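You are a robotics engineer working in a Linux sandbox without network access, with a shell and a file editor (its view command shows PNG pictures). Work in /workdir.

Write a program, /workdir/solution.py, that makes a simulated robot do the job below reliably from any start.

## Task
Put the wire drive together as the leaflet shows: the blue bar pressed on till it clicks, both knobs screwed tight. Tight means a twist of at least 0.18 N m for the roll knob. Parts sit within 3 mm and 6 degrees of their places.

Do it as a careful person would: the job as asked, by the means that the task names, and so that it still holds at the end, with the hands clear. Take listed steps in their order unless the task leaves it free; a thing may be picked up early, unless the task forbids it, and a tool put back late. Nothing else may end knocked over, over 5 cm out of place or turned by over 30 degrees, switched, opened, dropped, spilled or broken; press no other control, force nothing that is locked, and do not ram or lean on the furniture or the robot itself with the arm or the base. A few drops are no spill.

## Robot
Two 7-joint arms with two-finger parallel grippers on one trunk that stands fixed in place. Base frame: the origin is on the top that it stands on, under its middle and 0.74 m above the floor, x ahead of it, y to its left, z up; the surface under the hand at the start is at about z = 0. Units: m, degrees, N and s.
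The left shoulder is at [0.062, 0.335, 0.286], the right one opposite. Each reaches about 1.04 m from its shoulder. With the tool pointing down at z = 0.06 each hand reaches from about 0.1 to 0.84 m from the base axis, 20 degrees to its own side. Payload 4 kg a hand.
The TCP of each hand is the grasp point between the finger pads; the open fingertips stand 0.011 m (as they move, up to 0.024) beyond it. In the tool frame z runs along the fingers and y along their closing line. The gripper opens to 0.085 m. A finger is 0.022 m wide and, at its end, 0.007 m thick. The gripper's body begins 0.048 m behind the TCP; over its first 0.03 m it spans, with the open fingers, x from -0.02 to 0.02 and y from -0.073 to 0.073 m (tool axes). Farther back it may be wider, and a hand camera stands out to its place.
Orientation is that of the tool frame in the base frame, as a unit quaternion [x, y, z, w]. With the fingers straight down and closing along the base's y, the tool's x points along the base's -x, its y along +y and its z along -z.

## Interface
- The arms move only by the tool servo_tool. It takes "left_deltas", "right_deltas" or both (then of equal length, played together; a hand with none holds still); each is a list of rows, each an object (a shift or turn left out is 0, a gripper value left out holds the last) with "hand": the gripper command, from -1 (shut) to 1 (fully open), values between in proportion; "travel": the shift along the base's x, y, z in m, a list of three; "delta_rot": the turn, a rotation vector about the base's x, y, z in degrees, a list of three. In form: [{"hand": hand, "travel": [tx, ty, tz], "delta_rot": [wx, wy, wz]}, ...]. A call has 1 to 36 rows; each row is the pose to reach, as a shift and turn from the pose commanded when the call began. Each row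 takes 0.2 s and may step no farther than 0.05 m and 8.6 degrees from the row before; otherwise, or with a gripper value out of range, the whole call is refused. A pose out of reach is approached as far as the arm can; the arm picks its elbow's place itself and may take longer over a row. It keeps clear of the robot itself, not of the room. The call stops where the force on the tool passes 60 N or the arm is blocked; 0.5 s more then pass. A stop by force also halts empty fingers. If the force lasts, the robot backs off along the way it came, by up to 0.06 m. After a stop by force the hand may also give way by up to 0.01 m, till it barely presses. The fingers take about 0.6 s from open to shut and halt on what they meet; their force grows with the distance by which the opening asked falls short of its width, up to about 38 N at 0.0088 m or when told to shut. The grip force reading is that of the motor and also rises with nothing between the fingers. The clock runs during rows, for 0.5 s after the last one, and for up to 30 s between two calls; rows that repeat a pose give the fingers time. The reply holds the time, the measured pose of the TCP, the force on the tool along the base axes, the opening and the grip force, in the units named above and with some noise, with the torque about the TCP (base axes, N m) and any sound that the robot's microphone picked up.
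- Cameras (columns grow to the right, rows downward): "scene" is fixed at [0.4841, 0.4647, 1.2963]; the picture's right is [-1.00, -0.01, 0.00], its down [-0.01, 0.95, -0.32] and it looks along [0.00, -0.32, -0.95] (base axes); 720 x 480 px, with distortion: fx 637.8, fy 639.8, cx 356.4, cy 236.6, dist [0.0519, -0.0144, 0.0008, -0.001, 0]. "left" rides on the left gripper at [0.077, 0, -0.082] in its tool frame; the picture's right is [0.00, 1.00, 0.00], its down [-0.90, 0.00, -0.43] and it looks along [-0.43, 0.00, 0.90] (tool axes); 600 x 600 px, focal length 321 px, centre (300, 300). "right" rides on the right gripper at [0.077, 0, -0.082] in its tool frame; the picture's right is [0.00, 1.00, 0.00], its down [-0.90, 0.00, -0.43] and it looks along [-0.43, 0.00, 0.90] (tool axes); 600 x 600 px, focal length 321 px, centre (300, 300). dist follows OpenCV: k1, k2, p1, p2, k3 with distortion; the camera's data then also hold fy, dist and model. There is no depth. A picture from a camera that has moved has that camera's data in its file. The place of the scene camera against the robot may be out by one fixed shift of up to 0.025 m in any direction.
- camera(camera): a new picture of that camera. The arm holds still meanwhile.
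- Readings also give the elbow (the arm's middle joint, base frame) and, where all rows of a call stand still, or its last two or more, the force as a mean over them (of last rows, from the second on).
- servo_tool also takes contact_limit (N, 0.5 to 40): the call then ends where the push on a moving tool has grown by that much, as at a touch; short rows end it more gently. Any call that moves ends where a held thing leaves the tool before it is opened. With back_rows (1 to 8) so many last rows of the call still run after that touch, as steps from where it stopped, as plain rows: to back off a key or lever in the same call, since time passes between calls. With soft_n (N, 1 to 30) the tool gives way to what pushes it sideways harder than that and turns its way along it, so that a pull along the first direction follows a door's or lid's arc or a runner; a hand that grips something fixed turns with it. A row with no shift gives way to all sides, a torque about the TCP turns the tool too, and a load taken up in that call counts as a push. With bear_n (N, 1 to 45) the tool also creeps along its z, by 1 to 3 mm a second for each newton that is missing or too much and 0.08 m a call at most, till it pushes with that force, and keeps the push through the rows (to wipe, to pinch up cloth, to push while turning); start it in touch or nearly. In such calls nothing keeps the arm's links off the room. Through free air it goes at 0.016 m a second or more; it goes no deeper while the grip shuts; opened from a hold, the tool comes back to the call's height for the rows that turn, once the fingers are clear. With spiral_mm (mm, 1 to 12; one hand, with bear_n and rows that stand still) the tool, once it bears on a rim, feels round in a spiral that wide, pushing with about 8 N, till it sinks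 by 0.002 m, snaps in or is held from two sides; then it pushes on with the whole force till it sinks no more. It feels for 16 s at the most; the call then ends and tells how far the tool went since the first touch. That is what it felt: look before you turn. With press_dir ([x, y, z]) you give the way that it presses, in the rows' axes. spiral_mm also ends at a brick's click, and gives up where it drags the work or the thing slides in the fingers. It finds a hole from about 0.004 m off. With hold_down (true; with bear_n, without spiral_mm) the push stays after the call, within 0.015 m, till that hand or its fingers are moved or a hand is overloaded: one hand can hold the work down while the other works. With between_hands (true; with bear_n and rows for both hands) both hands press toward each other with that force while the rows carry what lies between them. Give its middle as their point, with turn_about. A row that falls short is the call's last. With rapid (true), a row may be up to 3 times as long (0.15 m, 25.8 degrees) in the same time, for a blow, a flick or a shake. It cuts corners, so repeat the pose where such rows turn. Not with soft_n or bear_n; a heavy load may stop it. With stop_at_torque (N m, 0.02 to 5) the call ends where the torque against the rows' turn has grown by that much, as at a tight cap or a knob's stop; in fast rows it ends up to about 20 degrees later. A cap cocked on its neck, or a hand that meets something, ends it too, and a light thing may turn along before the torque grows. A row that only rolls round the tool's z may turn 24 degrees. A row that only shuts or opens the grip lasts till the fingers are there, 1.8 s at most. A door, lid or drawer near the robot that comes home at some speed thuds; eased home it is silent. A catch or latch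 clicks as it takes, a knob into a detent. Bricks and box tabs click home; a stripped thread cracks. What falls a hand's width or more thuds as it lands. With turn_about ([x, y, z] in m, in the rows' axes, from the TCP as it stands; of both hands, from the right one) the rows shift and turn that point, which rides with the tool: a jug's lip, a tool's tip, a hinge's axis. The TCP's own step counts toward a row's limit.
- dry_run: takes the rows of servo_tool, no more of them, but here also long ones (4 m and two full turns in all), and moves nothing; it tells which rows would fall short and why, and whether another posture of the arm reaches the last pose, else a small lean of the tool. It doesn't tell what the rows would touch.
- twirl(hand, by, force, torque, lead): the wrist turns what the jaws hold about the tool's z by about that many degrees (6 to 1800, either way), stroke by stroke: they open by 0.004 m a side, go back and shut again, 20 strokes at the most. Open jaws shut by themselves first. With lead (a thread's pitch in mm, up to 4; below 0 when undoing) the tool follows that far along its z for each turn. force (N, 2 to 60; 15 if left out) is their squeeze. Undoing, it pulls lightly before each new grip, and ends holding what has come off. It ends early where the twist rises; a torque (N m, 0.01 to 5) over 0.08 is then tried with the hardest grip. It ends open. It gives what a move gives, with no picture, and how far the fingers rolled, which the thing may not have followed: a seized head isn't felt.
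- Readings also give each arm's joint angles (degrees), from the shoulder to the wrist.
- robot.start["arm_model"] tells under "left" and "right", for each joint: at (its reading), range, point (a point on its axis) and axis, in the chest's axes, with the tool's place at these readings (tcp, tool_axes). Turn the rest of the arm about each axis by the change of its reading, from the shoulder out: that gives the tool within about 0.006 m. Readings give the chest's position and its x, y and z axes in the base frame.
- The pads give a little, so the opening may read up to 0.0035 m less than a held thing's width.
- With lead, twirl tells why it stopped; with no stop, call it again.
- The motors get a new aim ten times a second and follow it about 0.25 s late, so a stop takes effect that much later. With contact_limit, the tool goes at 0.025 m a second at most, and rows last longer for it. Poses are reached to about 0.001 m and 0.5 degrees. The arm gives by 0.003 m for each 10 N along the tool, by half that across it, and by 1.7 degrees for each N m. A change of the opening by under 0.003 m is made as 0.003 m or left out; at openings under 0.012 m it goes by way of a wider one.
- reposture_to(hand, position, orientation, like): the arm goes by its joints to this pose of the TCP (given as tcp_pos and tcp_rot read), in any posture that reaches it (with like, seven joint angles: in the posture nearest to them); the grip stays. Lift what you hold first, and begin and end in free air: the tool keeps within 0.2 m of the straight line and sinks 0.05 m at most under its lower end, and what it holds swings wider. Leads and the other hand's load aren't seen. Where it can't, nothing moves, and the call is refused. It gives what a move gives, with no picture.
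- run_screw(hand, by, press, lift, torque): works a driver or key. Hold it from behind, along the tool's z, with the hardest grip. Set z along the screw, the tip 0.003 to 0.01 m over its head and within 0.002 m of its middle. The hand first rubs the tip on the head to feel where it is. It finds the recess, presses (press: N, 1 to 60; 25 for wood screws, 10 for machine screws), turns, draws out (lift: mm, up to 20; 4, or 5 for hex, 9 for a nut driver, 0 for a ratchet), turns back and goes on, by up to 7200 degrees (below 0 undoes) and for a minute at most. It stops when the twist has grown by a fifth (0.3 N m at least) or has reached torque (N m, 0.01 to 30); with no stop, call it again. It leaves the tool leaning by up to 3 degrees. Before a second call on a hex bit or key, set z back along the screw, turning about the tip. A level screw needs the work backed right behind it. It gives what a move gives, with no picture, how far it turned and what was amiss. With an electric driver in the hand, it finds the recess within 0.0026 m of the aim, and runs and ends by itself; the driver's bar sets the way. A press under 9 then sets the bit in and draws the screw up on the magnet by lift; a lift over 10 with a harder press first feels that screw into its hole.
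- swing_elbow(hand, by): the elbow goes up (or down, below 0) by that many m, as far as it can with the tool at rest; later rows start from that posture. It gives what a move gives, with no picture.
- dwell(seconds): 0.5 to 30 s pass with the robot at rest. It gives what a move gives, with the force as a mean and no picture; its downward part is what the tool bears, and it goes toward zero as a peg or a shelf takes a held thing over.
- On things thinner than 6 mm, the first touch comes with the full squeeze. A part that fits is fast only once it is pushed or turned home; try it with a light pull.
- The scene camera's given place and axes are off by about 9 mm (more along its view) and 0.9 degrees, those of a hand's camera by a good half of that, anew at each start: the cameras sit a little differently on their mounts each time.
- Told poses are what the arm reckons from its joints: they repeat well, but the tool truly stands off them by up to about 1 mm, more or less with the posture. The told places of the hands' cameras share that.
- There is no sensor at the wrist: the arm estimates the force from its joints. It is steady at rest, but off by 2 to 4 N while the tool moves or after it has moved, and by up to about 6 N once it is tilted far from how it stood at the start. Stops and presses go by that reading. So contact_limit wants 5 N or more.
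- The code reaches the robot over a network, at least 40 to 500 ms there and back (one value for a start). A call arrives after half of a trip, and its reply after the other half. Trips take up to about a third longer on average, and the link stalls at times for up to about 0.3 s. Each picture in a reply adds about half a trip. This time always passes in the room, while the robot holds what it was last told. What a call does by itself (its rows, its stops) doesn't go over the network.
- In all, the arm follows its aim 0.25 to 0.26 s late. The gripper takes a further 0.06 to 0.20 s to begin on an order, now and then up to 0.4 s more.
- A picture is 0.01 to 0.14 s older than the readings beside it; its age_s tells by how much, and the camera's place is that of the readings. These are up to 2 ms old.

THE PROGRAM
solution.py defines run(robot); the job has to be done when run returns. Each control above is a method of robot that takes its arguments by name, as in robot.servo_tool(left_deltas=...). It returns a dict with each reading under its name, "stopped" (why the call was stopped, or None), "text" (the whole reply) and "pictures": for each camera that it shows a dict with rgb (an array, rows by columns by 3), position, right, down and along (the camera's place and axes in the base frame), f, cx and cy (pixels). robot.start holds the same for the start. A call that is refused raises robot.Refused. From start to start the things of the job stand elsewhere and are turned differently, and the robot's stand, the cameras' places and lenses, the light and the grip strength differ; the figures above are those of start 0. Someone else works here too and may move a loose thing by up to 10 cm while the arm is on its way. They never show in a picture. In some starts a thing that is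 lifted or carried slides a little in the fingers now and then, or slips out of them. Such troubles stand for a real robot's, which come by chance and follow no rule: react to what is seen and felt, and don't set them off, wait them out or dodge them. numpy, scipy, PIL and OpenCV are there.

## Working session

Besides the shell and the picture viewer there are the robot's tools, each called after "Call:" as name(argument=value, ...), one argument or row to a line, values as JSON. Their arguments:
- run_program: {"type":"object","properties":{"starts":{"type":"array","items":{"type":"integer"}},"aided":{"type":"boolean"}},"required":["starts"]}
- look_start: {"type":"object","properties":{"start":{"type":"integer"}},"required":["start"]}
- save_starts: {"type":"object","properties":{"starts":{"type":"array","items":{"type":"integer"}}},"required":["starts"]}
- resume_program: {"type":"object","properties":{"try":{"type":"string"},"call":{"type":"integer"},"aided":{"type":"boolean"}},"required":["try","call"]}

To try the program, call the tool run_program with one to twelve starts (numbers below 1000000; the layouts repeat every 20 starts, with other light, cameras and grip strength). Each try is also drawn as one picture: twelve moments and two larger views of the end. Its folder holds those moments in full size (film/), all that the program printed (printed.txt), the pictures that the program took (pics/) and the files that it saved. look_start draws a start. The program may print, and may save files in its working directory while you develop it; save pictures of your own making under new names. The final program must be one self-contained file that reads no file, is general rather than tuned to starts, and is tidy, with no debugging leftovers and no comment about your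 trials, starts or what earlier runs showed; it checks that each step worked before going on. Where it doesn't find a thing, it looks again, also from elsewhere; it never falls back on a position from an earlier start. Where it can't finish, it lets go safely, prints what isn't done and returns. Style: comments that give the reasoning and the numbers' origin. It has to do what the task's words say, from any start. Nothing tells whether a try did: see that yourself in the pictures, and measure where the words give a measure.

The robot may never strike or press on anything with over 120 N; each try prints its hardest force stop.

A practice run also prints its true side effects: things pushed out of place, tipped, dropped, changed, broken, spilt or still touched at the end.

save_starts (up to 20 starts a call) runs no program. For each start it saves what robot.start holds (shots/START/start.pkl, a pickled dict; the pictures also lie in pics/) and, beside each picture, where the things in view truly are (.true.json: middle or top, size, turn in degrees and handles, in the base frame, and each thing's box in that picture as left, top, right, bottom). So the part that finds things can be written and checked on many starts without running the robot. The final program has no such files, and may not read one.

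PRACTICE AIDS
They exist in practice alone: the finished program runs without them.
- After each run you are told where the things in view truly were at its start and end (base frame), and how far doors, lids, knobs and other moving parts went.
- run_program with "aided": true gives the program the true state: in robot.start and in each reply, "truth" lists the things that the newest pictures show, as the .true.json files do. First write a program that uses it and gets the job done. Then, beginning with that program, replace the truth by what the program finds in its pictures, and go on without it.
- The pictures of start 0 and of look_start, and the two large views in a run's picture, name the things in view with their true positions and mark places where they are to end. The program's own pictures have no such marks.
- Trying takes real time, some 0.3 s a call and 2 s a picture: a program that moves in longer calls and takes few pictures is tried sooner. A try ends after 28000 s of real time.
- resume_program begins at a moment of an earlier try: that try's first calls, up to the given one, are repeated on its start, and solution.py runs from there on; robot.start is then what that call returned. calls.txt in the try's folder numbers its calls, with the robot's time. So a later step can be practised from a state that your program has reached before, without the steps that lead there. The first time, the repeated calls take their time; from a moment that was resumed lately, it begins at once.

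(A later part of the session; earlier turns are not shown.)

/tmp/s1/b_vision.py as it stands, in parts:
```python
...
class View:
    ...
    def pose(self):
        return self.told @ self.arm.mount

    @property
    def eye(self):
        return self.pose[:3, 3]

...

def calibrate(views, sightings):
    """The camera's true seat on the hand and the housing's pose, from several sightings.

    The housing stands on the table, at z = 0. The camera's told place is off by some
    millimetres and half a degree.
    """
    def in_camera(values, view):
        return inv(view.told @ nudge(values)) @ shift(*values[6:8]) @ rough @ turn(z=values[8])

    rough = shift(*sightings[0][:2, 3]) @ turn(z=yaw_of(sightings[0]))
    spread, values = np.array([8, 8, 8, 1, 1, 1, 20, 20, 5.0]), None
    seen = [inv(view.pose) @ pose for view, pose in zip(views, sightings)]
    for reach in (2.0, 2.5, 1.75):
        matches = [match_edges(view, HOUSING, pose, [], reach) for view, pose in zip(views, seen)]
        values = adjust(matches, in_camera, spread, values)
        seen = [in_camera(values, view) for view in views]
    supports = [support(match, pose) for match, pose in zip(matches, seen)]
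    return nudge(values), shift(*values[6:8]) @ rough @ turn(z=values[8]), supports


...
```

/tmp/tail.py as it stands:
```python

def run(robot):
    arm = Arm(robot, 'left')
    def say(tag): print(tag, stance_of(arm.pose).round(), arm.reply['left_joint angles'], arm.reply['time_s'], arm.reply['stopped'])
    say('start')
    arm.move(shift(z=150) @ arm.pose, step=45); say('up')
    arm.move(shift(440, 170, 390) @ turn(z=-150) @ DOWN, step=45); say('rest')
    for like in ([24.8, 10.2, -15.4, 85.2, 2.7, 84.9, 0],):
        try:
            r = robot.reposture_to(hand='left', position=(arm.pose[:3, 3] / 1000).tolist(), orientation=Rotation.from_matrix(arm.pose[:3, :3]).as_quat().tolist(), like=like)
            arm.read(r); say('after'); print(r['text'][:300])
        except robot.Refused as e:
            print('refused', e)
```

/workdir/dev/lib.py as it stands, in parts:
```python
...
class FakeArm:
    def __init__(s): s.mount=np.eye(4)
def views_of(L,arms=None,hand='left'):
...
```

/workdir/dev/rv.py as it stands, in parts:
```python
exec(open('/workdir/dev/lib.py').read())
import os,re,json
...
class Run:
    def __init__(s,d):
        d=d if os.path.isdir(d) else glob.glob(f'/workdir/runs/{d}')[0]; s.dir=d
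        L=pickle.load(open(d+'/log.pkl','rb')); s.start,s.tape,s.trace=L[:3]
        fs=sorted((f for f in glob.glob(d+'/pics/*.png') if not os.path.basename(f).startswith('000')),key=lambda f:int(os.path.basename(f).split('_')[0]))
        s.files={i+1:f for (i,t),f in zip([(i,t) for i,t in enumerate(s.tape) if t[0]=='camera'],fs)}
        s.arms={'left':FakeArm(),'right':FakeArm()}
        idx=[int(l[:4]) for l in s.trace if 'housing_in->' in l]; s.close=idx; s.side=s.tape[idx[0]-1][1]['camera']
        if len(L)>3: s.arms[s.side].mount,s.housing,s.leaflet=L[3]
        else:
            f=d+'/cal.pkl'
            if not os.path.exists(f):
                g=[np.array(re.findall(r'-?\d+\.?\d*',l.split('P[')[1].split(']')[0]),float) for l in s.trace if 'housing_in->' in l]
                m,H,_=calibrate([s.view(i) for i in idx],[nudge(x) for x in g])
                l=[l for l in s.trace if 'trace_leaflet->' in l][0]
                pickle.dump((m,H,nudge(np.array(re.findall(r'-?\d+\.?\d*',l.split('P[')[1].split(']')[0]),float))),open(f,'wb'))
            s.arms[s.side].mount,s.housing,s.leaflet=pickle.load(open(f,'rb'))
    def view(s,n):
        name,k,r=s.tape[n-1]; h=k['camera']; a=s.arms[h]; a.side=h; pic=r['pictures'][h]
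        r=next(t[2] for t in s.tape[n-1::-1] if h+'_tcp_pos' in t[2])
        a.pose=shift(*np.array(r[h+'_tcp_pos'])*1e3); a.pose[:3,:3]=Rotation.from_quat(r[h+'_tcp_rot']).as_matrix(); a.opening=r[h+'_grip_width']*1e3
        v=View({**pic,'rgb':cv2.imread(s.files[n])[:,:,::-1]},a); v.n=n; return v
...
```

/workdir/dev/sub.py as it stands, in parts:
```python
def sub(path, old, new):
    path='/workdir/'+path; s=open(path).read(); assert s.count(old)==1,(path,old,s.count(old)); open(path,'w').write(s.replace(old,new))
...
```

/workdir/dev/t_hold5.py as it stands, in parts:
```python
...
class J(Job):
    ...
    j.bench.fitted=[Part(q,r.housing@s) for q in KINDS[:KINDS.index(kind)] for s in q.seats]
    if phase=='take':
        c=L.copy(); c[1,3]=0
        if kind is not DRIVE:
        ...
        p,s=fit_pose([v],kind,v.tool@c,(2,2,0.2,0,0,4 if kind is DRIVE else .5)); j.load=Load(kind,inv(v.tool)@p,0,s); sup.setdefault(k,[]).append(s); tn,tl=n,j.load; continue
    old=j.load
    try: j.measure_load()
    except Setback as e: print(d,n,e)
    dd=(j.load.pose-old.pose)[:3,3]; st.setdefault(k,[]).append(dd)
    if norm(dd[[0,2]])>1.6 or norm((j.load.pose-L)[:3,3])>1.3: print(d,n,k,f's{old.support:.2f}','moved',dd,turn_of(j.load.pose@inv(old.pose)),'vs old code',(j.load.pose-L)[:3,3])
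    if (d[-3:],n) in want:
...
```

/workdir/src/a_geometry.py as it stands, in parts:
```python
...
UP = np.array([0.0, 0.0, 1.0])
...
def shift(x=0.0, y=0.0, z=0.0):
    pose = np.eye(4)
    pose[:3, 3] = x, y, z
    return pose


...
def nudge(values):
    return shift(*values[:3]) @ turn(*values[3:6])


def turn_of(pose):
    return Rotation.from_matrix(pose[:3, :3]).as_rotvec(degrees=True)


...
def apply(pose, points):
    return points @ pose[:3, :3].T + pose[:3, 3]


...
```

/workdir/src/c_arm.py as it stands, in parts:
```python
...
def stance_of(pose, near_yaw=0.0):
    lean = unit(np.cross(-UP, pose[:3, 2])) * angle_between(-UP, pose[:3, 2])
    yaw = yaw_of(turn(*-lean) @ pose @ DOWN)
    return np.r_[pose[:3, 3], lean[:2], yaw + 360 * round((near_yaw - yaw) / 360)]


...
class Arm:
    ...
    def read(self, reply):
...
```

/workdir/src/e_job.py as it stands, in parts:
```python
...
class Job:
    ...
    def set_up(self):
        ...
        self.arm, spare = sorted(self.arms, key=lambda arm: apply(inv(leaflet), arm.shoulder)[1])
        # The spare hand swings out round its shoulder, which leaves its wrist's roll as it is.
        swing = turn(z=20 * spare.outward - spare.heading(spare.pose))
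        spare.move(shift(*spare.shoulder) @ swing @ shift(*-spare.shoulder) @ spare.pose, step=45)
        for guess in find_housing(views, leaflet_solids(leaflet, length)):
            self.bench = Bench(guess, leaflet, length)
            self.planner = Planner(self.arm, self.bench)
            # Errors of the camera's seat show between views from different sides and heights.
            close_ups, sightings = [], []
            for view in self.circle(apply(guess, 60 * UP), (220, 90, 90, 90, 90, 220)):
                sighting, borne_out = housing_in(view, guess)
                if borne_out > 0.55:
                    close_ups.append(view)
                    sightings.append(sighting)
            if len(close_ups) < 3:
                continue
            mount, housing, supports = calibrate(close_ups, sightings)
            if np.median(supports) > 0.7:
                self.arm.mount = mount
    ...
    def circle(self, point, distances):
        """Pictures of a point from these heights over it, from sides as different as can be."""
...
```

View /workdir/pics/t.png

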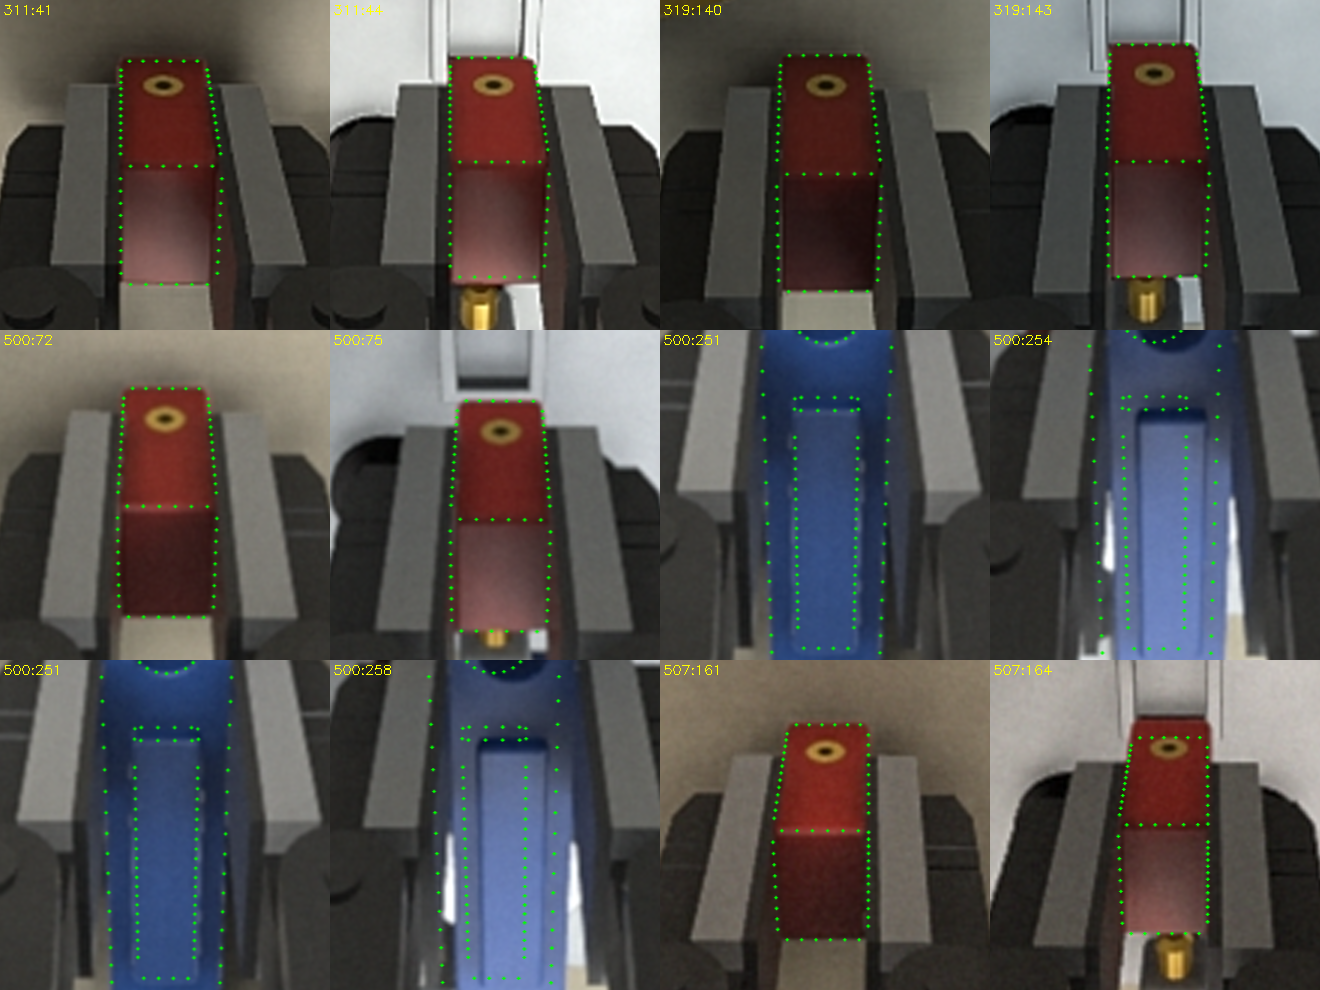

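```bash
cd /workdir; cat src/c_arm.py; cat > /tmp/t.py <<'EOF'
exec(open('/workdir/dev/rv.py').read())
np.set_printoptions(precision=2)
r=Run('030_start500'); print([k for k in r.tape[71][2]], [k for k in r.tape[71][2]['pictures'][r.side]])
for n in (72,75,133,197,251,254,258,308,312,374):
    v=r.view(n); m=inv(v.tool)@v.told; print(n,m[:3,3],turn_of(m),r.tape[n-1][2]['pictures'][r.side].get('age_s'))
EOF
python3 /tmp/t.py
```

```text
# ---------------------------------------------------------------------------- the arms

UPPER_ARM, FOREARM, WRIST_TO_TCP = 421.0, 314.0, 309.5  # from the robot's arm model
MOST_ROLL = 150  # the last joint turns 175 either way; the elbow's own swing takes up the rest


def pose_of(stance):
    """The tool's pose for a stance: its position, its lean about x and y, and its yaw."""
    return shift(*stance[:3]) @ turn(*stance[3:5]) @ turn(z=stance[5]) @ DOWN


def stance_of(pose, near_yaw=0.0):
    lean = unit(np.cross(-UP, pose[:3, 2])) * angle_between(-UP, pose[:3, 2])
    yaw = yaw_of(turn(*-lean) @ pose @ DOWN)
    return np.r_[pose[:3, 3], lean[:2], yaw + 360 * round((near_yaw - yaw) / 360)]


def going_on(stances, poses):
    """The stances, followed by those of poses that differ by less than half a turn."""
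    for pose in poses:
        stances = [*stances, stance_of(pose, stances[-1][5])]
    return stances


def between(stances, step, swing=7.0):
    """Poses along straight legs through the stances, no more than a step and a swing apart."""
    poses = []
    for start, end in zip(stances, stances[1:]):
        way = end - start
        count = int(np.ceil(max(norm(way[:3]) / step, norm(way[3:]) / swing)))
        poses += [pose_of(start + way * (done + 1) / count) for done in range(count)]
    return poses


class Arm:
    def __init__(self, robot, side):
        self.robot, self.side = robot, side
        self.outward = 1 if side == 'left' else -1
        self.shoulder = np.array([60.0, 335.0 * self.outward, 286.0])
        self.mount = np.eye(4)  # from the camera's told place to its true one
        self.clicks = 0  # how many it has heard
        self.read(robot.start)

    def read(self, reply):
        self.reply = reply
        self.pose = shift(*np.array(reply[f'{self.side}_tcp_pos']) * 1000)
        self.pose[:3, :3] = Rotation.from_quat(reply[f'{self.side}_tcp_rot']).as_matrix()
        self.opening = reply[f'{self.side}_grip_width'] * 1000
        _, lift, _, _, _, bend, roll = reply[f'{self.side}_joint angles']
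        self.roll = -self.outward * roll
        # The shoulder and the wrist can each flip to the far side of straight, where their neighbours run out of travel.
        self.is_flipped = lift < -12 or bend < 0
        self.twist = reply[f'{self.side}_torque'][2]
        self.clicks += len(re.findall('heard:.*(snap|click)', reply.get('text', '')))

    def ask(self, control, **arguments):
        try:
            return getattr(self.robot, control)(**arguments)
        except self.robot.Refused as refusal:
            raise Setback(f'the robot refused: {refusal}') from refusal

    def look(self):
        return View(self.ask('camera', camera=self.side)['pictures'][self.side], self)

    def to_wrist(self, pose):
        return pose[:3, 3] - WRIST_TO_TCP * pose[:3, 2] - self.shoulder

    def heading(self, pose):
        way = self.to_wrist(pose)
        return np.degrees(np.arctan2(way[1], way[0]))

    def roll_at(self, pose):
        """The wrist's roll with the elbow up, 0 with the camera away from the shoulder.

        It is infinite where the arm would be nearly stretched or folded, or its wrist nearly
        straight, at the end of its bend, or close by the other arm's shoulder.
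        """
        way = self.to_wrist(pose)
        reach, beside_other, way = norm(way), np.hypot(way[0], way[1] + 2 * self.shoulder[1]), unit(way)
        if not 290 < reach < 722 or beside_other < 200:
            return np.inf
        along = (UPPER_ARM ** 2 - FOREARM ** 2 + reach ** 2) / (2 * reach)
        forearm = (reach - along) * way - np.sqrt(UPPER_ARM ** 2 - along ** 2) * unit(UP - way[2] * way)
        if not 14 < angle_between(forearm, pose[:3, 2]) < 112:
            return np.inf
        return np.degrees(np.arctan2(forearm @ pose[:3, 1], forearm @ pose[:3, 0]))

    def reaches(self, *poses):
        return all(abs(self.roll_at(pose)) < MOST_ROLL for pose in poses)

    def stance(self, pose=None):
        """The stance of a pose, or the present one, its yaw counting whole turns as the wrist does."""
        if pose is None:
            pose, roll = self.pose, self.roll
        else:
            roll = self.roll_at(pose)
        return stance_of(pose, self.heading(pose) + 180 + np.clip(roll, -180, 180))

    def rows(self, poses):
        rows, before = [], np.zeros(3)
        for pose in poses:
            # Past half a turn the rotation vector has to grow on, not flip over.
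            short = turn_of(pose @ inv(self.pose))
            before = min(short, short - 360 * unit(short), key=lambda way: norm(way - before))
            rows.append({'travel': ((pose - self.pose)[:3, 3] / 1000).tolist(), 'delta_rot': before.tolist()})
        return {f'{self.side}_deltas': rows}

    def can_follow(self, stances):
        """Ask the robot, which also knows its elbow's place and its own body."""
        poses = between(stances, 400, 80)
        return not poses or 'every row is in reach' in self.ask('dry_run', **self.rows(poses))['text']

    def follow(self, stances, step, **options):
        """Move through the stances; tells whether the last one was reached.

        The arm ignores an error under 1 mm after a long step but not after a short one, so the
        last step is 3 mm long, and it is repeated for the arm to settle.
        """
        way = stances[-1] - stances[-2]
        if step > 3 and norm(way[:3]) > 6:
            stances = [*stances[:-1], stances[-1] - way * 3 / norm(way[:3]), stances[-1]]
        poses = between(stances, step)
        for first in range(0, len(poses), 34):
            some = poses[first:first + 34]
            self.read(self.ask('servo_tool', **self.rows(some + some[-1:] * 2), **options))
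            if self.reply['stopped'] or apart(self.pose, some[-1]) > 5:
                return False
        return True

    def move(self, *poses, step=30.0, **options):
        return self.follow(going_on([self.stance()], poses), step, **options)

    def grip(self, opening):
        if abs(opening - self.opening) > 1.5:
            row = {'hand': float(np.clip(2 * opening / FULLY_OPEN - 1, -1, 1))}
            self.read(self.ask('servo_tool', **{f'{self.side}_deltas': [row, row]}))

    def bear(self, force, **options):
        """Push straight down with a force, standing still for 1.6 s or as long as a spiral takes."""
        rows = self.rows([self.pose] * 8)
        self.read(self.ask('servo_tool', **rows, bear_n=force, press_dir=[0, 0, -1], **options))

    def reposture(self):
        """Bring the elbow up and the wrist's bend down, if the robot can, the tool ending where it is."""
        with contextlib.suppress(Setback):
            self.read(self.ask('reposture_to', hand=self.side, position=self.reply[f'{self.side}_tcp_pos'],
                               orientation=self.reply[f'{self.side}_tcp_rot'], like=[35, 25, 0, 75, 0, 90, 0]))

    def twirl(self, **options):
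        self.read(self.ask('twirl', hand=self.side, **options))
['stopped', 'text', 'taken', 'pictures'] ['position', 'right', 'down', 'along', 'f', 'cx', 'cy', 'age_s', 'rgb']
72 [ 77.84   0.27 -80.62] [-19.96 -19.87  88.4 ] 0.05
75 [ 76.34   0.97 -80.76] [-20.13 -19.95  88.44] 0.05
133 [ 77.72   0.17 -80.89] [-20.04 -19.84  88.38] 0.039
197 [ 77.5   -0.05 -80.5 ] [-19.97 -19.88  88.38] 0.051
251 [ 77.39  -1.13 -80.7 ] [-19.9  -19.96  88.36] 0.052
254 [ 76.34   0.81 -80.75] [-20.08 -19.9   88.39] 0.042
258 [ 76.74   1.11 -80.75] [-20.09 -20.    88.42] 0.043
308 [ 77.71  -0.14 -80.75] [-19.87 -19.9   88.35] 0.054
312 [ 77.97  -0.11 -80.66] [-19.93 -19.93  88.34] 0.052
374 [ 76.46   0.36 -80.8 ] [-20.12 -19.99  88.4 ] 0.056
```

```bash
cd /workdir; cat > /tmp/t.py <<'EOF'
exec(open('/workdir/dev/rv.py').read())
np.set_printoptions(precision=2)
def P(r,h):
    p=shift(*np.array(r[h+'_tcp_pos'])*1e3); p[:3,:3]=Rotation.from_quat(r[h+'_tcp_rot']).as_matrix(); return p
def C(pic):
    t=shift(*np.array(pic['position'])*1e3); t[:3,:3]=Rotation.from_matrix(np.array([pic['right'],pic['down'],pic['along']]).T).as_matrix(); return t
for d in sorted(glob.glob('runs/030_*'))[:5]:
    r=Run(d); h=r.side
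    m0=inv(P(r.start,h))@C(r.start['pictures'][h]) if 'pictures' in r.start and h in r.start['pictures'] else None
    M=[]
    for i,t in enumerate(r.tape):
        if t[0]=='camera' and t[1]['camera']==h:
            prev=next(u[2] for u in r.tape[i::-1] if h+'_tcp_pos' in u[2]); m=inv(P(prev,h))@C(t[2]['pictures'][h]); M.append(np.r_[m[:3,3],turn_of(m)])
    M=np.array(M); print(d,'start',None if m0 is None else np.r_[m0[:3,3],turn_of(m0)],'median',np.median(M,0),'sd',M.std(0))
r=Run('030_start500'); h=r.side; cam=inv(P(r.start,h))@C(r.start['pictures'][h]); last=None
for i in list(range(66,80))+list(range(246,262)):
    name,k,rep=r.tape[i]
    if name=='camera': p=C(rep['pictures'][h])@inv(cam); print(i+1,'camera',p[:3,3], rep['taken'] if not isinstance(rep['taken'],(list,dict)) else '')
    elif h+'_tcp_pos' in rep:
        rows=k.get(h+'_deltas',[{}]); p=P(rep,h); print(i+1,name,p[:3,3],'goal',None if last is None else last[:3,3]+np.array(rows[-1].get('travel',[0,0,0]))*1e3,len(rows),rep['stopped'],rep['time_s'],list(rep.get('pictures',{}))); last=p
print(r.tape[71][2]['text'])
EOF
python3 /tmp/t.py
```

```text
runs/030_start500 start None median [ 77.03   0.31 -80.67 -20.02 -19.96  88.39] sd [0.63 0.6  0.21 0.09 0.09 0.05]
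runs/030_start501 start None median [ 76.5   -0.03 -80.7  -19.97 -19.98  88.4 ] sd [0.56 0.64 0.2  0.05 0.06 0.04]
runs/030_start502 start None median [ 77.05   0.16 -80.7  -19.99 -19.97  88.37] sd [0.48 0.56 0.19 0.07 0.09 0.05]
runs/030_start503 start None median [ 77.     0.21 -80.7  -20.   -19.98  88.35] sd [0.56 0.53 0.19 0.06 0.07 0.05]
runs/030_start504 start None median [ 76.84   0.02 -80.99 -20.02 -19.97  88.29] sd [0.23 0.3  0.16 0.06 0.08 0.05]Traceback (most recent call last):
  File "/tmp/t.py", line 15, in <module>
    r=Run('030_start500'); h=r.side; cam=inv(P(r.start,h))@C(r.start['pictures'][h]); last=None
                                                             ~~~~~~~~~~~~~~~~~~~^^^
KeyError: 'left'
```

```bash
cd /workdir; cat > /tmp/t.py <<'EOF'
exec(open('/workdir/dev/rv.py').read())
np.set_printoptions(precision=2)
def P(r,h):
    p=shift(*np.array(r[h+'_tcp_pos'])*1e3); p[:3,:3]=Rotation.from_quat(r[h+'_tcp_rot']).as_matrix(); return p
def C(pic):
    t=shift(*np.array(pic['position'])*1e3); t[:3,:3]=Rotation.from_matrix(np.array([pic['right'],pic['down'],pic['along']]).T).as_matrix(); return t
for f in sorted(glob.glob('shots/*/start.pkl'))[:8]:
    s=pickle.load(open(f,'rb'))
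    print(f,*[np.r_[m[:3,3],turn_of(m)] for h in ('left','right') for m in [inv(P(s,h))@C(s['pictures'][h])]])
cam=inv(P(s,'left'))@C(s['pictures']['left'])
r=Run('030_start500'); h=r.side;  last=None; print(list(r.start))
for i in list(range(66,80))+list(range(246,262)):
    name,k,rep=r.tape[i]
    if name=='camera': p=C(rep['pictures'][h])@inv(cam); print(i+1,'camera',p[:3,3])
    elif h+'_tcp_pos' in rep:
        rows=k.get(h+'_deltas',[{}]); p=P(rep,h); print(i+1,name,p[:3,3],'goal',None if last is None else last[:3,3]+np.array(rows[-1].get('travel',[0,0,0]))*1e3,len(rows),rep['stopped'],rep['time_s'],list(rep.get('pictures',{}))); last=p
print(r.tape[71][2]['text'],r.tape[71][2]['taken']); print(r.tape[70][2]['text'])
EOF
python3 /tmp/t.py; cat dev/tail.py | head -70
```

```text
shots/0/start.pkl [ 77.7   -0.62 -81.   -20.11 -19.89  88.33] [ 76.67   0.19 -81.51 -20.01 -19.89  88.37]
shots/1/start.pkl [ 76.5    0.65 -80.7  -19.95 -20.01  88.33] [ 77.1   -0.2  -80.9  -19.96 -20.04  88.43]
shots/10/start.pkl [ 77.8   -0.14 -80.7  -20.03 -20.11  88.32] [ 76.54   0.   -81.05 -20.09 -20.11  88.38]
shots/11/start.pkl [ 76.64  -0.7  -80.95 -20.01 -20.04  88.36] [ 76.9    0.2  -80.9  -20.04 -20.04  88.3 ]
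shots/12/start.pkl [ 77.33  -0.95 -80.39 -20.   -20.02  88.37] [ 76.6    0.2  -80.8  -20.02 -20.05  88.39]
shots/13/start.pkl [ 76.9    0.9  -80.8  -19.98 -20.03  88.43] [ 77.1   -0.3  -80.9  -19.9  -20.07  88.41]
shots/14/start.pkl [ 77.3   -0.9  -80.6  -20.08 -19.98  88.36] [ 76.6   -0.1  -81.1  -20.02 -19.95  88.37]
shots/15/start.pkl [ 80.     0.04 -78.5  -20.01 -19.95  88.35] [ 77.2    0.31 -81.1  -20.02 -20.03  88.35]
['stopped', 'text', 'time_s', 'left_tcp_pos', 'left_tcp_rot', 'left_wrist_force', 'left_torque', 'left_grip_width', 'left_grasp_force', 'left_joint angles', 'left_elbow', 'right_tcp_pos', 'right_tcp_rot', 'right_wrist_force', 'right_torque', 'right_grip_width', 'right_grasp_force', 'right_joint angles', 'right_elbow', 'chest position', 'chest axes', 'pictures', 'arm_model']
68 servo_tool [299.  -50.6 102.2] goal None 8 None 155.0 []
69 camera [299.45 -48.55 104.17]
70 servo_tool [300.  -51.8  33. ] goal [299.81 -51.23  33.  ] 17 None 161.6 []
71 servo_tool [299.9 -51.7  33.3] goal [300.  -51.8  33. ] 2 None 163.0 []
72 camera [300.01 -49.67  35.3 ]
74 servo_tool [530.2  -1.1 125.6] goal [530.25  -0.85 125.77] 20 None 168.7 []
75 camera [526.45  -2.06 127.96]
76 servo_tool [531.1  -0.8  98.5] goal [531.08  -0.85  98.29] 13 None 172.5 []
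77 servo_tool [531.5   0.1  91.3] goal [531.08  -0.85  91.09] 6 None 174.4 []
78 servo_tool [531.2  -0.9  90.8] goal [531.5   0.1  91.3] 2 None 175.8 []
79 servo_tool [531.3  -0.6 141.1] goal [531.2  -0.9 140.8] 7 None 177.9 []
247 servo_tool [353.3   0.2  96.7] goal [355.2    0.31  96.75] 8 None 479.4 []
248 camera [356.23  -0.78  98.63]
249 servo_tool [352.9  -0.3  27.1] goal [353.11  -0.05  27.05] 17 None 486.3 []
250 servo_tool [353.   -0.4  27.3] goal [352.9  -0.3  27.1] 2 None 487.9 []
251 camera [355.5   -1.72  29.41]
253 servo_tool [551.3 -17.2 119. ] goal [551.66 -17.34 119.66] 34 None 496.1 []
254 camera [547.63 -18.05 121.28]
255 servo_tool [553.2 -15.7 110.6] goal [552.88 -15.94 110.41] 6 None 498.7 []
256 servo_tool [553.2 -15.5 108.2] goal [552.88 -15.94 103.41] 6 None 500.6 []
257 servo_tool [552.5 -16.2 114.6] goal [552.88 -15.94 119.41] 5 None 502.4 []
258 camera [549.13 -17.21 116.97]
259 servo_tool [553.2 -15.3 110.5] goal [552.84 -14.98 110.41] 5 None 504.6 []
260 servo_tool [552.8 -15.1 103.3] goal [552.84 -14.98 103.41] 6 None 506.6 []
261 servo_tool [552.8 -15.1 103.4] goal [552.8 -15.1 103.3] 2 None 507.9 []
262 servo_tool [553.1 -14.8 153.8] goal [552.8 -15.1 153.4] 7 None 510.1 []
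taken 
time_s: 163.0
left_tcp_pos: [0.2999, -0.0517, 0.0333]
left_tcp_rot: [-0.647, 0.763, 0.002, 0.001]
left_wrist_force: [0.4, 0.0, 1.0]
left_mean force: [0.19, 0.08, 1.23]
left_torque: [0.08, 0.02, 0.04]
left_grip_width: 0.0119
left_grasp_force: 30.7
left_joint angles: [-105.6, -44.2, -150.2, 104.3, -32.3, 40.4, 73.1]
left_elbow: [0.123, 0.04, 0.585]
right_tcp_pos: [0.3341, -0.4346, 0.3894]
right_tcp_rot: [0.457, 0.889, 0.0, -0.001]
right_wrist_force: [0.1, 0.0, -0.2]
right_mean force: [0.04, 0.02, -0.16]
right_torque: [0.15, 0.14, 0.1]
right_grip_width: 0.0853
right_grasp_force: 0.0
right_joint angles: [-49.1, -2.4, -26.2, 93.4, -1.1, 88.8, 148.5]
right_elbow: [0.0419, -0.319, 0.7061]
left joints allow a turn about the tool's z of: [120.0, -270.0]
chest position: [0.0001, 0.0, 0.2857]
chest axes: [[1.0, 0.0, 0.0], [0.0, 1.0, 0.0], [0.0, 0.0, 1.0]]


# ============================================================================ DEV ONLY
import pickle, functools, time, traceback, zlib
np.set_printoptions(precision=1, suppress=True, linewidth=220)
TRACE, TAPE, DEPTH = [], [], [0]
DEV = dict(DEVFLAGS)


def show(x):
    if isinstance(x, np.ndarray) and x.shape == (4, 4):
        if x[2, 2] < -0.3:
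            return f'T{stance_of(x)}'
        return f'P{np.r_[x[:3, 3], turn_of(x)]}'
    if isinstance(x, Part): return f'<{x.kind.name} {show(x.pose)} d{x.trust:.1f}>'
    if isinstance(x, Kind): return x.name
    if isinstance(x, Grasp): return f'G({show(x.tool)} w{x.width:.0f}+{x.gap:.0f} {"stage" if x.home is None else "direct"})'
    if isinstance(x, Load): return f'L({x.pose[:3, 3].round(2).tolist()} {turn_of(x.pose @ DOWN)} w{x.width:.1f} s{x.support:.2f})'
    if isinstance(x, (list, tuple)):
        return '[' + ', '.join(show(y) for y in x) + ']' if len(x) < 10 else f'[{len(x)}]'
    if isinstance(x, float): return f'{x:.2f}'
    if isinstance(x, (View, Arm, Bench, Job)): return ''
    return str(x)


def note(*a):
    TRACE.append(f'{len(TAPE):3d} ' + '  ' * DEPTH[0] + ' '.join(map(str, a)))


def traced(owner, name, after=None, quiet=False):
    f = getattr(owner, name) if owner else globals()[name]
    @functools.wraps(f)
    def g(*a, **k):
        if not quiet: note(name, *[show(x) for x in a if not (isinstance(x, list) and x and isinstance(x[0], tuple))], k or '')
        DEPTH[0] += 1; t0 = time.process_time()
        try:
            r = f(*a, **k)
        except Exception as e:
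            if not getattr(e, 'noted', 0): note('!!', type(e).__name__, e); e.noted = 1
            raise
        finally:
            DEPTH[0] -= 1
        dt = time.process_time() - t0
        extra = after(a[0]) if after else ''
        if r is not None or extra: note(' ' + (name if quiet else '') + '->', show(r), extra, f'({dt:.0f}s cpu)' if dt > 3 else '')
        return r
    setattr(owner, name, g) if owner else globals().__setitem__(name, g)


def arm_state(a):
    r = a.reply
    return f"t{r['time_s']:.0f} {show(a.pose)} q7 {r[a.side + '_joint angles'][6]:.0f} w{a.opening:.1f} F{r[a.side + '_wrist_force']} Tz{r[a.side + '_torque'][2]} " + ' '.join(
        l[:110] for l in r['text'].split('\n') if not l.startswith(('left', 'right', 'chest', 'time_s')))


for n in 'install search_housing find approach look_at set_down insert press screw recover sweep'.split():
    if hasattr(Job, n): traced(Job, n)
for n in 'take measure_load'.split(): traced(Job, n, lambda j: show(j.load))
for n in 'height_over tighten'.split(): traced(Job, n, lambda j: '.', quiet=True)
for n in 'follow bear twirl reposture'.split(): traced(Arm, n, arm_state, quiet=True)
traced(Arm, 'grip', lambda a: f'{a.opening:.1f}', quiet=True)
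traced(Planner, 'grasp', lambda p: '.', quiet=True); traced(None, 'perched_part', lambda v: '.', quiet=True)
traced(Bench, 'update', quiet=True)
for n in 'find_leaflet trace_leaflet find_housing housing_in calibrate'.split(): traced(None, n, quiet=True)
_fit = fit_pose
def fit_pose(*a, **k):
    r = _fit(*a, **k)
    import sys
    if sys._getframe(1).f_code.co_name in ('take', 'measure_load', 'height_over'):
        d = inv(a[2]) @ r[0]
```

```bash
cd /workdir; cat > /tmp/t.py <<'EOF'
exec(open('/workdir/dev/rv.py').read())
np.set_printoptions(precision=2)
def P(r,h):
    p=shift(*np.array(r[h+'_tcp_pos'])*1e3); p[:3,:3]=Rotation.from_quat(r[h+'_tcp_rot']).as_matrix(); return p
def C(pic):
    t=shift(*np.array(pic['position'])*1e3); t[:3,:3]=Rotation.from_matrix(np.array([pic['right'],pic['down'],pic['along']]).T).as_matrix(); return t
for d in sorted(glob.glob('runs/030_*')):
    r=Run(d); h=r.side; A=[];B=[];X=[]
    for i,t in enumerate(r.tape):
        if t[0]=='camera' and t[1]['camera']==h:
            T=P(next(u[2] for u in r.tape[i::-1] if h+'_tcp_pos' in u[2]),h); c=C(t[2]['pictures'][h])
            A.append(np.c_[T[:3,:3],np.eye(3)]); B.append(c[:3,3]-T[:3,3]); X.append((i+1,T))
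    A=np.array(A);B=np.array(B)
    x=np.linalg.lstsq(A.reshape(-1,6),B.ravel(),rcond=None)[0]; res=B-A@x
    x0=np.linalg.lstsq(A[:,:,:3].reshape(-1,3),B.ravel(),rcond=None)[0]; res0=B-A[:,:,:3]@x0
    print(d[-3:],h,'fit',x,'res sd',res.std(0),'| rigid only',x0,res0.std(0))
    if d.endswith('500'):
        for (n,T),b,a in list(zip(X,B,A))[:60:2]: print('   ',n,stance_of(T).round(0),b-a[:,:3]@[77,0,-80.9])
EOF
python3 /tmp/t.py
```

```text
500 left fit [ 76.87  -0.01 -81.31  -0.29  -0.84  -0.65] res sd [0.17 0.19 0.19] | rigid only [ 77.     0.27 -80.65] [0.28 0.27 0.19]
    4 [580. 170. 390.   0.   0.   0.] [-0.16 -1.   -0.15]
    8 [301. 170. 390.   0.  -0.   0.] [-0.28 -0.7  -0.19]
    21 [531.   2. 150.   0.   0.  60.] [-0.27 -0.64 -0.02]
    27 [ 531.    2.  150.    0.   -0. -120.] [-0.4  -1.21 -0.24]
    34 [531.   2. 280.  -0.  -0. 150.] [-0.54 -0.49  0.05]
    40 [441. 106. 152. -20.  -4. -30.] [ 0.08 -0.43 -0.23]
    47 [609. -90. 160.  -0.  -0. 120.] [-0.06 -1.34 -0.22]
    56 [ 640. -128.   29.   -9.  -12.  145.] [-0.98 -0.51 -0.25]
    65 [300. -51. 104.   0.  -0. 120.] [-0.38 -0.76 -0.56]
    72 [300. -52.  33.   0.   0.  81.] [-0.4  -0.78 -0.28]
    82 [529.  -1. 142.   0.  -0. 180.] [-0.1  -0.59 -0.3 ]
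    88 [529.  -1. 142.   0.  -0.  -0.] [-0.2  -0.77 -0.3 ]
    95 [ 588. -108.   28.    0.    0.   59.] [-0.43 -0.36 -0.35]
    105 [563.  18. 137.   0.   0.  90.] [-0.41 -0.79 -0.09]
    111 [563.  18. 138.   0.  -0. -90.] [-0.27 -1.   -0.3 ]
    118 [ 268.  139.   29.  -10.   11. -136.] [-0.33 -0.75 -0.54]
    127 [ 295.  -50.   97.    0.    0. -180.] [-0.2  -0.79 -0.2 ]
    133 [495.  21. 120.  -0.  -0.  91.] [-0.16 -0.72 -0.01]
    143 [496.  18. 137.  -0.  -0. 180.] [-0.11 -0.83 -0.26]
    149 [ 395.   48.   98.    0.    0. -131.] [-0.54 -0.79 -0.13]
    159 [ 529.   -1.  141.    0.   -0. -150.] [-0.5  -0.85 -0.3 ]
    165 [529.  -0. 141.   0.  -0.  30.] [-0.39 -0.95 -0.21]
    171 [356.  95.  27.  -0.  -0.  56.] [-0.22 -0.86 -0.58]
    181 [564. -16. 137.   0.   0.  90.] [-0.33 -0.54 -0.06]
    187 [563. -16. 137.   0.  -0. -90.] [-0.52 -0.8  -0.2 ]
    194 [ 330.   -0.   27.    0.   -0. -155.] [-0.15 -0.96 -0.15]
    204 [495. -16. 137.   0.   0.  90.] [-0.19 -1.06 -0.27]
    210 [495. -16. 137.   0.   0. -90.] [-0.13 -1.29 -0.41]
    216 [529.  -1. 141.  -0.  -0. 150.] [-0.33 -0.71 -0.29]
    223 [383. -18.  98.   0.  -0.  81.] [-0.1  -0.49 -0.28]
501 left fit [ 76.91   0.01 -81.4   -0.85   0.14  -0.75] res sd [0.19 0.16 0.18] | rigid only [ 76.58  -0.   -80.68] [0.28 0.29 0.18]
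502 left fit [ 76.88   0.   -81.4    0.45  -0.6   -0.65] res sd [0.16 0.17 0.17] | rigid only [ 76.96   0.03 -80.7 ] [0.18 0.2  0.19]
503 left fit [ 76.87  -0.02 -81.46  -0.19  -0.74  -0.75] res sd [0.18 0.17 0.19] | rigid only [ 76.97   0.19 -80.71] [0.26 0.24 0.19]
504 right fit [ 76.89  -0.01 -81.44  -0.2   -0.24  -0.45] res sd [0.15 0.18 0.17] | rigid only [ 76.81  -0.02 -80.99] [0.16 0.19 0.17]
505 right fit [ 76.91   0.02 -81.44   0.23   0.08  -0.4 ] res sd [0.2  0.17 0.17] | rigid only [ 77.02   0.08 -81.05] [0.22 0.18 0.17]
506 left fit [ 76.91   0.01 -81.27   0.62   0.44  -0.49] res sd [0.27 0.2  0.18] | rigid only [ 77.    -0.15 -80.79] [0.32 0.23 0.18]
507 left fit [ 76.93   0.   -81.44  -0.22  -0.85  -0.83] res sd [0.19 0.15 0.18] | rigid only [ 77.     0.28 -80.59] [0.28 0.26 0.19]
508 left fit [ 76.91   0.01 -81.58   0.56  -0.77  -1.06] res sd [0.15 0.16 0.16] | rigid only [ 77.2    0.23 -80.52] [0.31 0.27 0.17]
509 left fit [ 76.87   0.   -81.15  -0.72   0.16  -0.43] res sd [0.17 0.18 0.16] | rigid only [ 76.62   0.03 -80.74] [0.24 0.24 0.17]
510 left fit [ 76.89   0.   -81.27   0.65  -0.54  -0.63] res sd [0.21 0.17 0.19] | rigid only [ 77.1    0.16 -80.63] [0.3  0.23 0.2 ]
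511 left fit [ 74.93  -0.02 -77.36   0.01  -0.64  -0.65] res sd [0.17 0.16 0.17] | rigid only [ 75.08   0.14 -76.71] [0.24 0.21 0.18]
```

```bash
cd /workdir; cat > /tmp/ed.py <<'EOF'
exec(open('/workdir/dev/sub.py').read())
sub('src/b_vision.py', "        return self.told @ self.arm.mount\n", "        return self.arm.offset @ self.told @ self.arm.mount\n")
sub('src/b_vision.py', "inv(view.told @ nudge(values))", "inv(view.pose @ nudge(values))")
sub('src/b_vision.py', '''def calibrate(views, sightings):''', '''def told_offset(views):
    """The shift that brings a camera's told places in line with its tool's.

    They differ by about 1 mm along the base's axes, which shows as the hand turns.
    """
    seats = np.array([apply(inv(view.tool), view.told[:3, 3]) for view in views])
    terms = np.vstack([np.c_[view.tool[:3, :3].T, np.eye(3)] for view in views])
    return shift(*np.linalg.lstsq(terms, (seats.mean(0) - seats).ravel(), rcond=0.2)[0][:2])


def calibrate(views, sightings):''')
sub('src/c_arm.py', "        self.mount = np.eye(4)  # from the camera's told place to its true one\n",
 "        self.offset = self.mount = np.eye(4)  # they correct the camera's told place, in the base's and its own axes\n")
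sub('src/e_job.py', '''            close_ups, sightings = [], []
            for view in self.circle(apply(guess, 60 * UP), (220, 90, 90, 90, 90, 220)):
''', '''            round_views = self.circle(apply(guess, 60 * UP), (220, 90, 90, 90, 90, 220))
            if len(round_views) < 3:
                continue
            self.arm.offset, close_ups, sightings = told_offset(round_views), [], []
            for view in round_views:
''')
sub('dev/lib.py', "s.mount=np.eye(4)", "s.mount=np.eye(4); s.offset=np.eye(4)")
sub('dev/rv.py', "        if len(L)>3: s.arms[s.side].mount,s.housing,s.leaflet=L[3]\n", """        if len(L)>3:
            s.arms[s.side].mount,s.housing,s.leaflet=L[3][:3]
            if len(L[3])>3: s.arms[s.side].offset=L[3][3]
""")
sub('dev/rv.py', "    def view(s,n):", """        if len(L)<4 or len(L[3])<4:
            o=s.arms[s.side].offset=told_offset([s.view(n) for n in sorted(s.files) if s.tape[n-1][1]['camera']==s.side and n<=max(idx)][-6:]); s.housing=o@s.housing; s.leaflet=o@s.leaflet
    def view(s,n):""")
EOF
python3 /tmp/ed.py; grep -n "mount" dev/tail.py; python3 - <<'EOF'
exec(open('/workdir/dev/rv.py').read())
np.set_printoptions(precision=2)
for d in sorted(glob.glob('/workdir/runs/030_*')): r=Run(d); print(d[-3:],r.close,r.arms[r.side].offset[:3,3])
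EOF
```

```text
151:            pickle.dump(({**robot.start, 'pictures': {}}, TAPE, TRACE, *([(JOB[0].arm.mount, JOB[0].bench.housing, JOB[0].bench.leaflet)] if JOB and JOB[0].bench else [])), open('log.pkl', 'wb'))
500 [34, 34, 34, 34, 34, 34] [0.34 0.85 0.  ]
501 [34, 34, 34, 34, 34, 34] [ 0.82 -0.29  0.  ]
502 [34, 34, 34, 34, 34, 34] [-0.39  0.68  0.  ]
503 [34, 34, 34, 34, 34, 34] [0.2  0.69 0.  ]
504 [33, 33, 33, 33, 33, 33] [0.14 0.15 0.  ]
505 [33, 33, 33, 33, 33, 33] [-0.22 -0.01  0.  ]
506 [34, 34, 34, 34, 34, 34] [-0.65 -0.54  0.  ]
507 [34, 34, 34, 34, 34, 34] [0.14 0.76 0.  ]
508 [34, 34, 34, 34, 34, 34] [-0.58  0.68  0.  ]
509 [34, 34, 34, 34, 34, 34] [ 0.72 -0.22  0.  ]
510 [33, 33, 33, 33, 33, 33] [-0.71  0.51  0.  ]
511 [34, 34, 34, 34, 34, 34] [-0.06  0.63  0.  ]
```

```bash
cd /workdir; sed -i 's/JOB\[0\].bench.housing, JOB\[0\].bench.leaflet)/JOB[0].bench.housing, JOB[0].bench.leaflet, JOB[0].arm.offset)/' dev/tail.py
python3 - <<'EOF'
s=open('/workdir/dev/t_hold5.py').read()
s=s.replace("j=J();","""_f=fit_pose; F=[]
def fit_pose(*a,**k):
    r=_f(*a,**k); F.append(r); return r
j=J();""")
s=s.replace("    if phase=='take':\n","    L=inv(v.tool)@v.arm.offset@v.tool@L\n    if phase=='take':\n")
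s=s.replace("    old=j.load\n","    old=j.load; F.clear()\n")
s=s.replace("if norm(dd[[0,2]])>1.6 or norm((j.load.pose-L)[:3,3])>1.3: print(d,n,k,f's{old.support:.2f}','moved',dd,turn_of(j.load.pose@inv(old.pose)),'vs old code',(j.load.pose-L)[:3,3])",
 "if norm(dd)>0.9 or F[0][1]<0.85*old.support: print(d[-3:],n,k[:5],f's{old.support:.2f}','moved',dd,f'{turn_of(j.load.pose@inv(old.pose))[1]:.0f}','|',*[f'{(inv(v.tool)@p-old.pose)[:3,3]} {s:.2f}' for p,s in F])")
open('/workdir/dev/t_hold5.py','w').write(s)
EOF
python3 dev/t_hold5.py
```

```text
308 212 press s0.94 moved [-0.5  0.2  0.3] 1 | [-0.5  0.2  0.3] 0.70 [-0.1  0.2  0.7] 0.72 [-2.1  0.3  2.8] 0.72
309 116 drive s0.97 moved [-0.   0.2  4.8] -0 | [-0.3  0.1  0.1] 0.41 [-0.   0.2  4.8] 0.93 [-0.   0.2  4.8] 0.93
311 44 wire  s0.55 moved [-0.7 -0.1  2.3] 1 | [ 0.3 -0.2  0.1] 0.71 [ 0.1 -0.2  0.6] 0.74 [-0.7 -0.1  2.3] 0.92
311 132 drive s0.97 moved [-0.1 -0.1  4.2] -1 | [-0.6 -0.3  0.1] 0.41 [-0.1 -0.1  4.2] 0.90 [-0.1 -0.1  4.3] 0.94
312 148 press s0.74 moved [0.5 0.8 0.1] -1 | [0.5 0.8 0.1] 0.84 [0.2 0.8 0.3] 0.85 [ 2.7  0.3 -2.9] 0.71
313 193 press s0.76 moved [0. 0. 1.] -1 | [0.4 0.1 0.5] 0.88 [0. 0. 1.] 0.91 [0.1 0.1 1. ] 0.79
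313 216 press s0.83 moved [ 0.1 -0.4  2.9] -0 | [ 1.4 -0.1  0.5] 0.56 [ 0.1 -0.4  2.9] 0.84 [ 0.1 -0.4  2.9] 0.84
313 338 roll  s0.83 moved [ 0.2 -0.8  2.9] -0 | [ 0.3 -0.2  0.1] 0.49 [ 0.2 -0.8  2.9] 0.84 [ 3.8 -0.  -0.8] 0.54
314 213 keepe s0.83 moved [ 0.7 -0.4  0.4] -2 | [ 0.7 -0.4  0.4] 0.85 [ 0.7 -0.4  0.6] 0.86 [ 0.3 -0.4  1.4] 0.83
315 81 drive s0.97 moved [ 0.6 -0.2  0.8] 0 | [ 0.6 -0.2  0.8] 0.93 [ 0.2 -0.2  1.4] 0.96 [-0.4 -0.2  2.3] 0.88
315 280 roll  s0.80 moved [0.1 0.1 5.1] 0 | [ 1.3 -0.   0.2] 0.57 [0.1 0.1 5.1] 0.83 [-0.   0.1  5.4] 0.82
316 122 press s0.86 moved [-0.7  1.1 -0.1] -0 | [-0.7  1.1 -0.1] 0.92 [-0.4  1.  -0.6] 0.91 [ 2.7  0.3 -4.7] 0.61
319 143 wire  s0.77 moved [ 0.  -0.1  1.7] 0 | [ 0.8 -0.1  0.6] 0.60 [ 0.  -0.1  1.7] 0.69 [-0.9 -0.1  2.9] 0.76
319 285 drive s0.44 moved [ 1.3 -0.1 -0.4] -0 | [ 1.3 -0.1 -0.4] 0.89 [ 0.8 -0.2  0.3] 0.89 [ 1.4 -0.1 -0.5] 0.87
403 288 drive s0.23 moved [ 0.7  0.2 -0.8] -1 | [ 0.7  0.2 -0.8] 0.77 [ 0.6  0.2 -0.6] 0.77 [0.9 0.2 0.1] 0.69
403 386 press s0.06 moved [ 0.4 -0.8  0.6] -1 | [ 0.5 -0.8  0.3] 0.87 [ 0.4 -0.8  0.6] 0.91 [-0.8 -0.7  1.8] 0.90
405 137 wire  s0.84 moved [-0.1 -0.4  0. ] 0 | [-0.1 -0.4  0. ] 0.66 [-0.1 -0.4  0. ] 0.66 [-0.9 -0.5  8.1] 0.76
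406 131 wire  s0.77 moved [-0.1 -0.3  1. ] -0 | [ 0.4 -0.3  0.3] 0.69 [-0.1 -0.3  1. ] 0.82 [-0.6 -0.3  1.9] 0.85
406 316 drive s0.12 moved [ 0.8 -0.4 -0.5] -1 | [ 0.8 -0.4 -0.5] 0.76 [ 0.7 -0.4 -0.3] 0.77 [ 0.9 -0.5  0.2] 0.76
408 503 press s0.58 moved [-0.   0.1  1. ] -0 | [-0.2 -0.1  0.2] 0.66 [-0.   0.1  1. ] 0.87 [-0.   0.1  1. ] 0.87
501 152 drive s0.82 moved [ 0.3 -0.8 -0.5] -1 | [ 0.3 -0.8 -0.5] 0.82 [ 0.3 -0.8 -0.5] 0.82 [ 0.3 -0.8 -0.5] 0.82
503 139 wire  s0.68 moved [-0.9 -0.5  0.2] -0 | [-0.9 -0.5  0.2] 0.85 [-0.3 -0.5 -0.6] 0.84 [-0.3 -0.5 -0.6] 0.84
503 162 drive s0.95 moved [ 0.3  0.1 -1.1] 0 | [-0.   0.  -0.7] 0.87 [ 0.3  0.1 -1.1] 0.90 [ 0.3  0.1 -1.1] 0.90
507 60 wire  s0.66 moved [0.  0.1 3.6] 0 | [-0.8 -0.1  0. ] 0.60 [0.  0.1 3.6] 0.92 [0.3 0.1 3.1] 0.94
507 164 wire  s0.79 moved [-0.1  0.2  2. ] 0 | [1.1 0.1 0.4] 0.69 [-0.1  0.2  2. ] 0.89 [-0.9  0.2  3. ] 0.89
507 259 drive s0.94 moved [0.  0.3 4. ] -0 | [-0.4  0.1  0.1] 0.43 [0.  0.3 4. ] 0.88 [0.  0.3 4. ] 0.88
508 80 wire  s0.95 moved [-0.2 -0.   6.1] -0 | [0.3 0.  0.4] 0.56 [-0.2 -0.   6.1] 0.92 [-0.2 -0.   6.1] 0.92
wire guide 41 [-0.11, -0.05, 0.1] [0.19, 0.15, 0.12] take support [0.55, 0.66, 0.76]
drive roll 61 [0.26, 0.03, -0.4] [0.31, 0.18, 0.42] take support [0.12, 0.83, 0.96]
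pressure roll 56 [-0.1, 0.05, 0.14] [0.26, 0.2, 0.14] take support [0.06, 0.73, 0.8]
keeper bar 27 [0.13, -0.04, -0.15] [0.24, 0.18, 0.17] take support [0.78, 0.82, 0.88]
roll knob 49 [-0.12, 0.02, 0.28] [0.21, 0.16, 0.28] take support [0.43, 0.77, 0.82]
```

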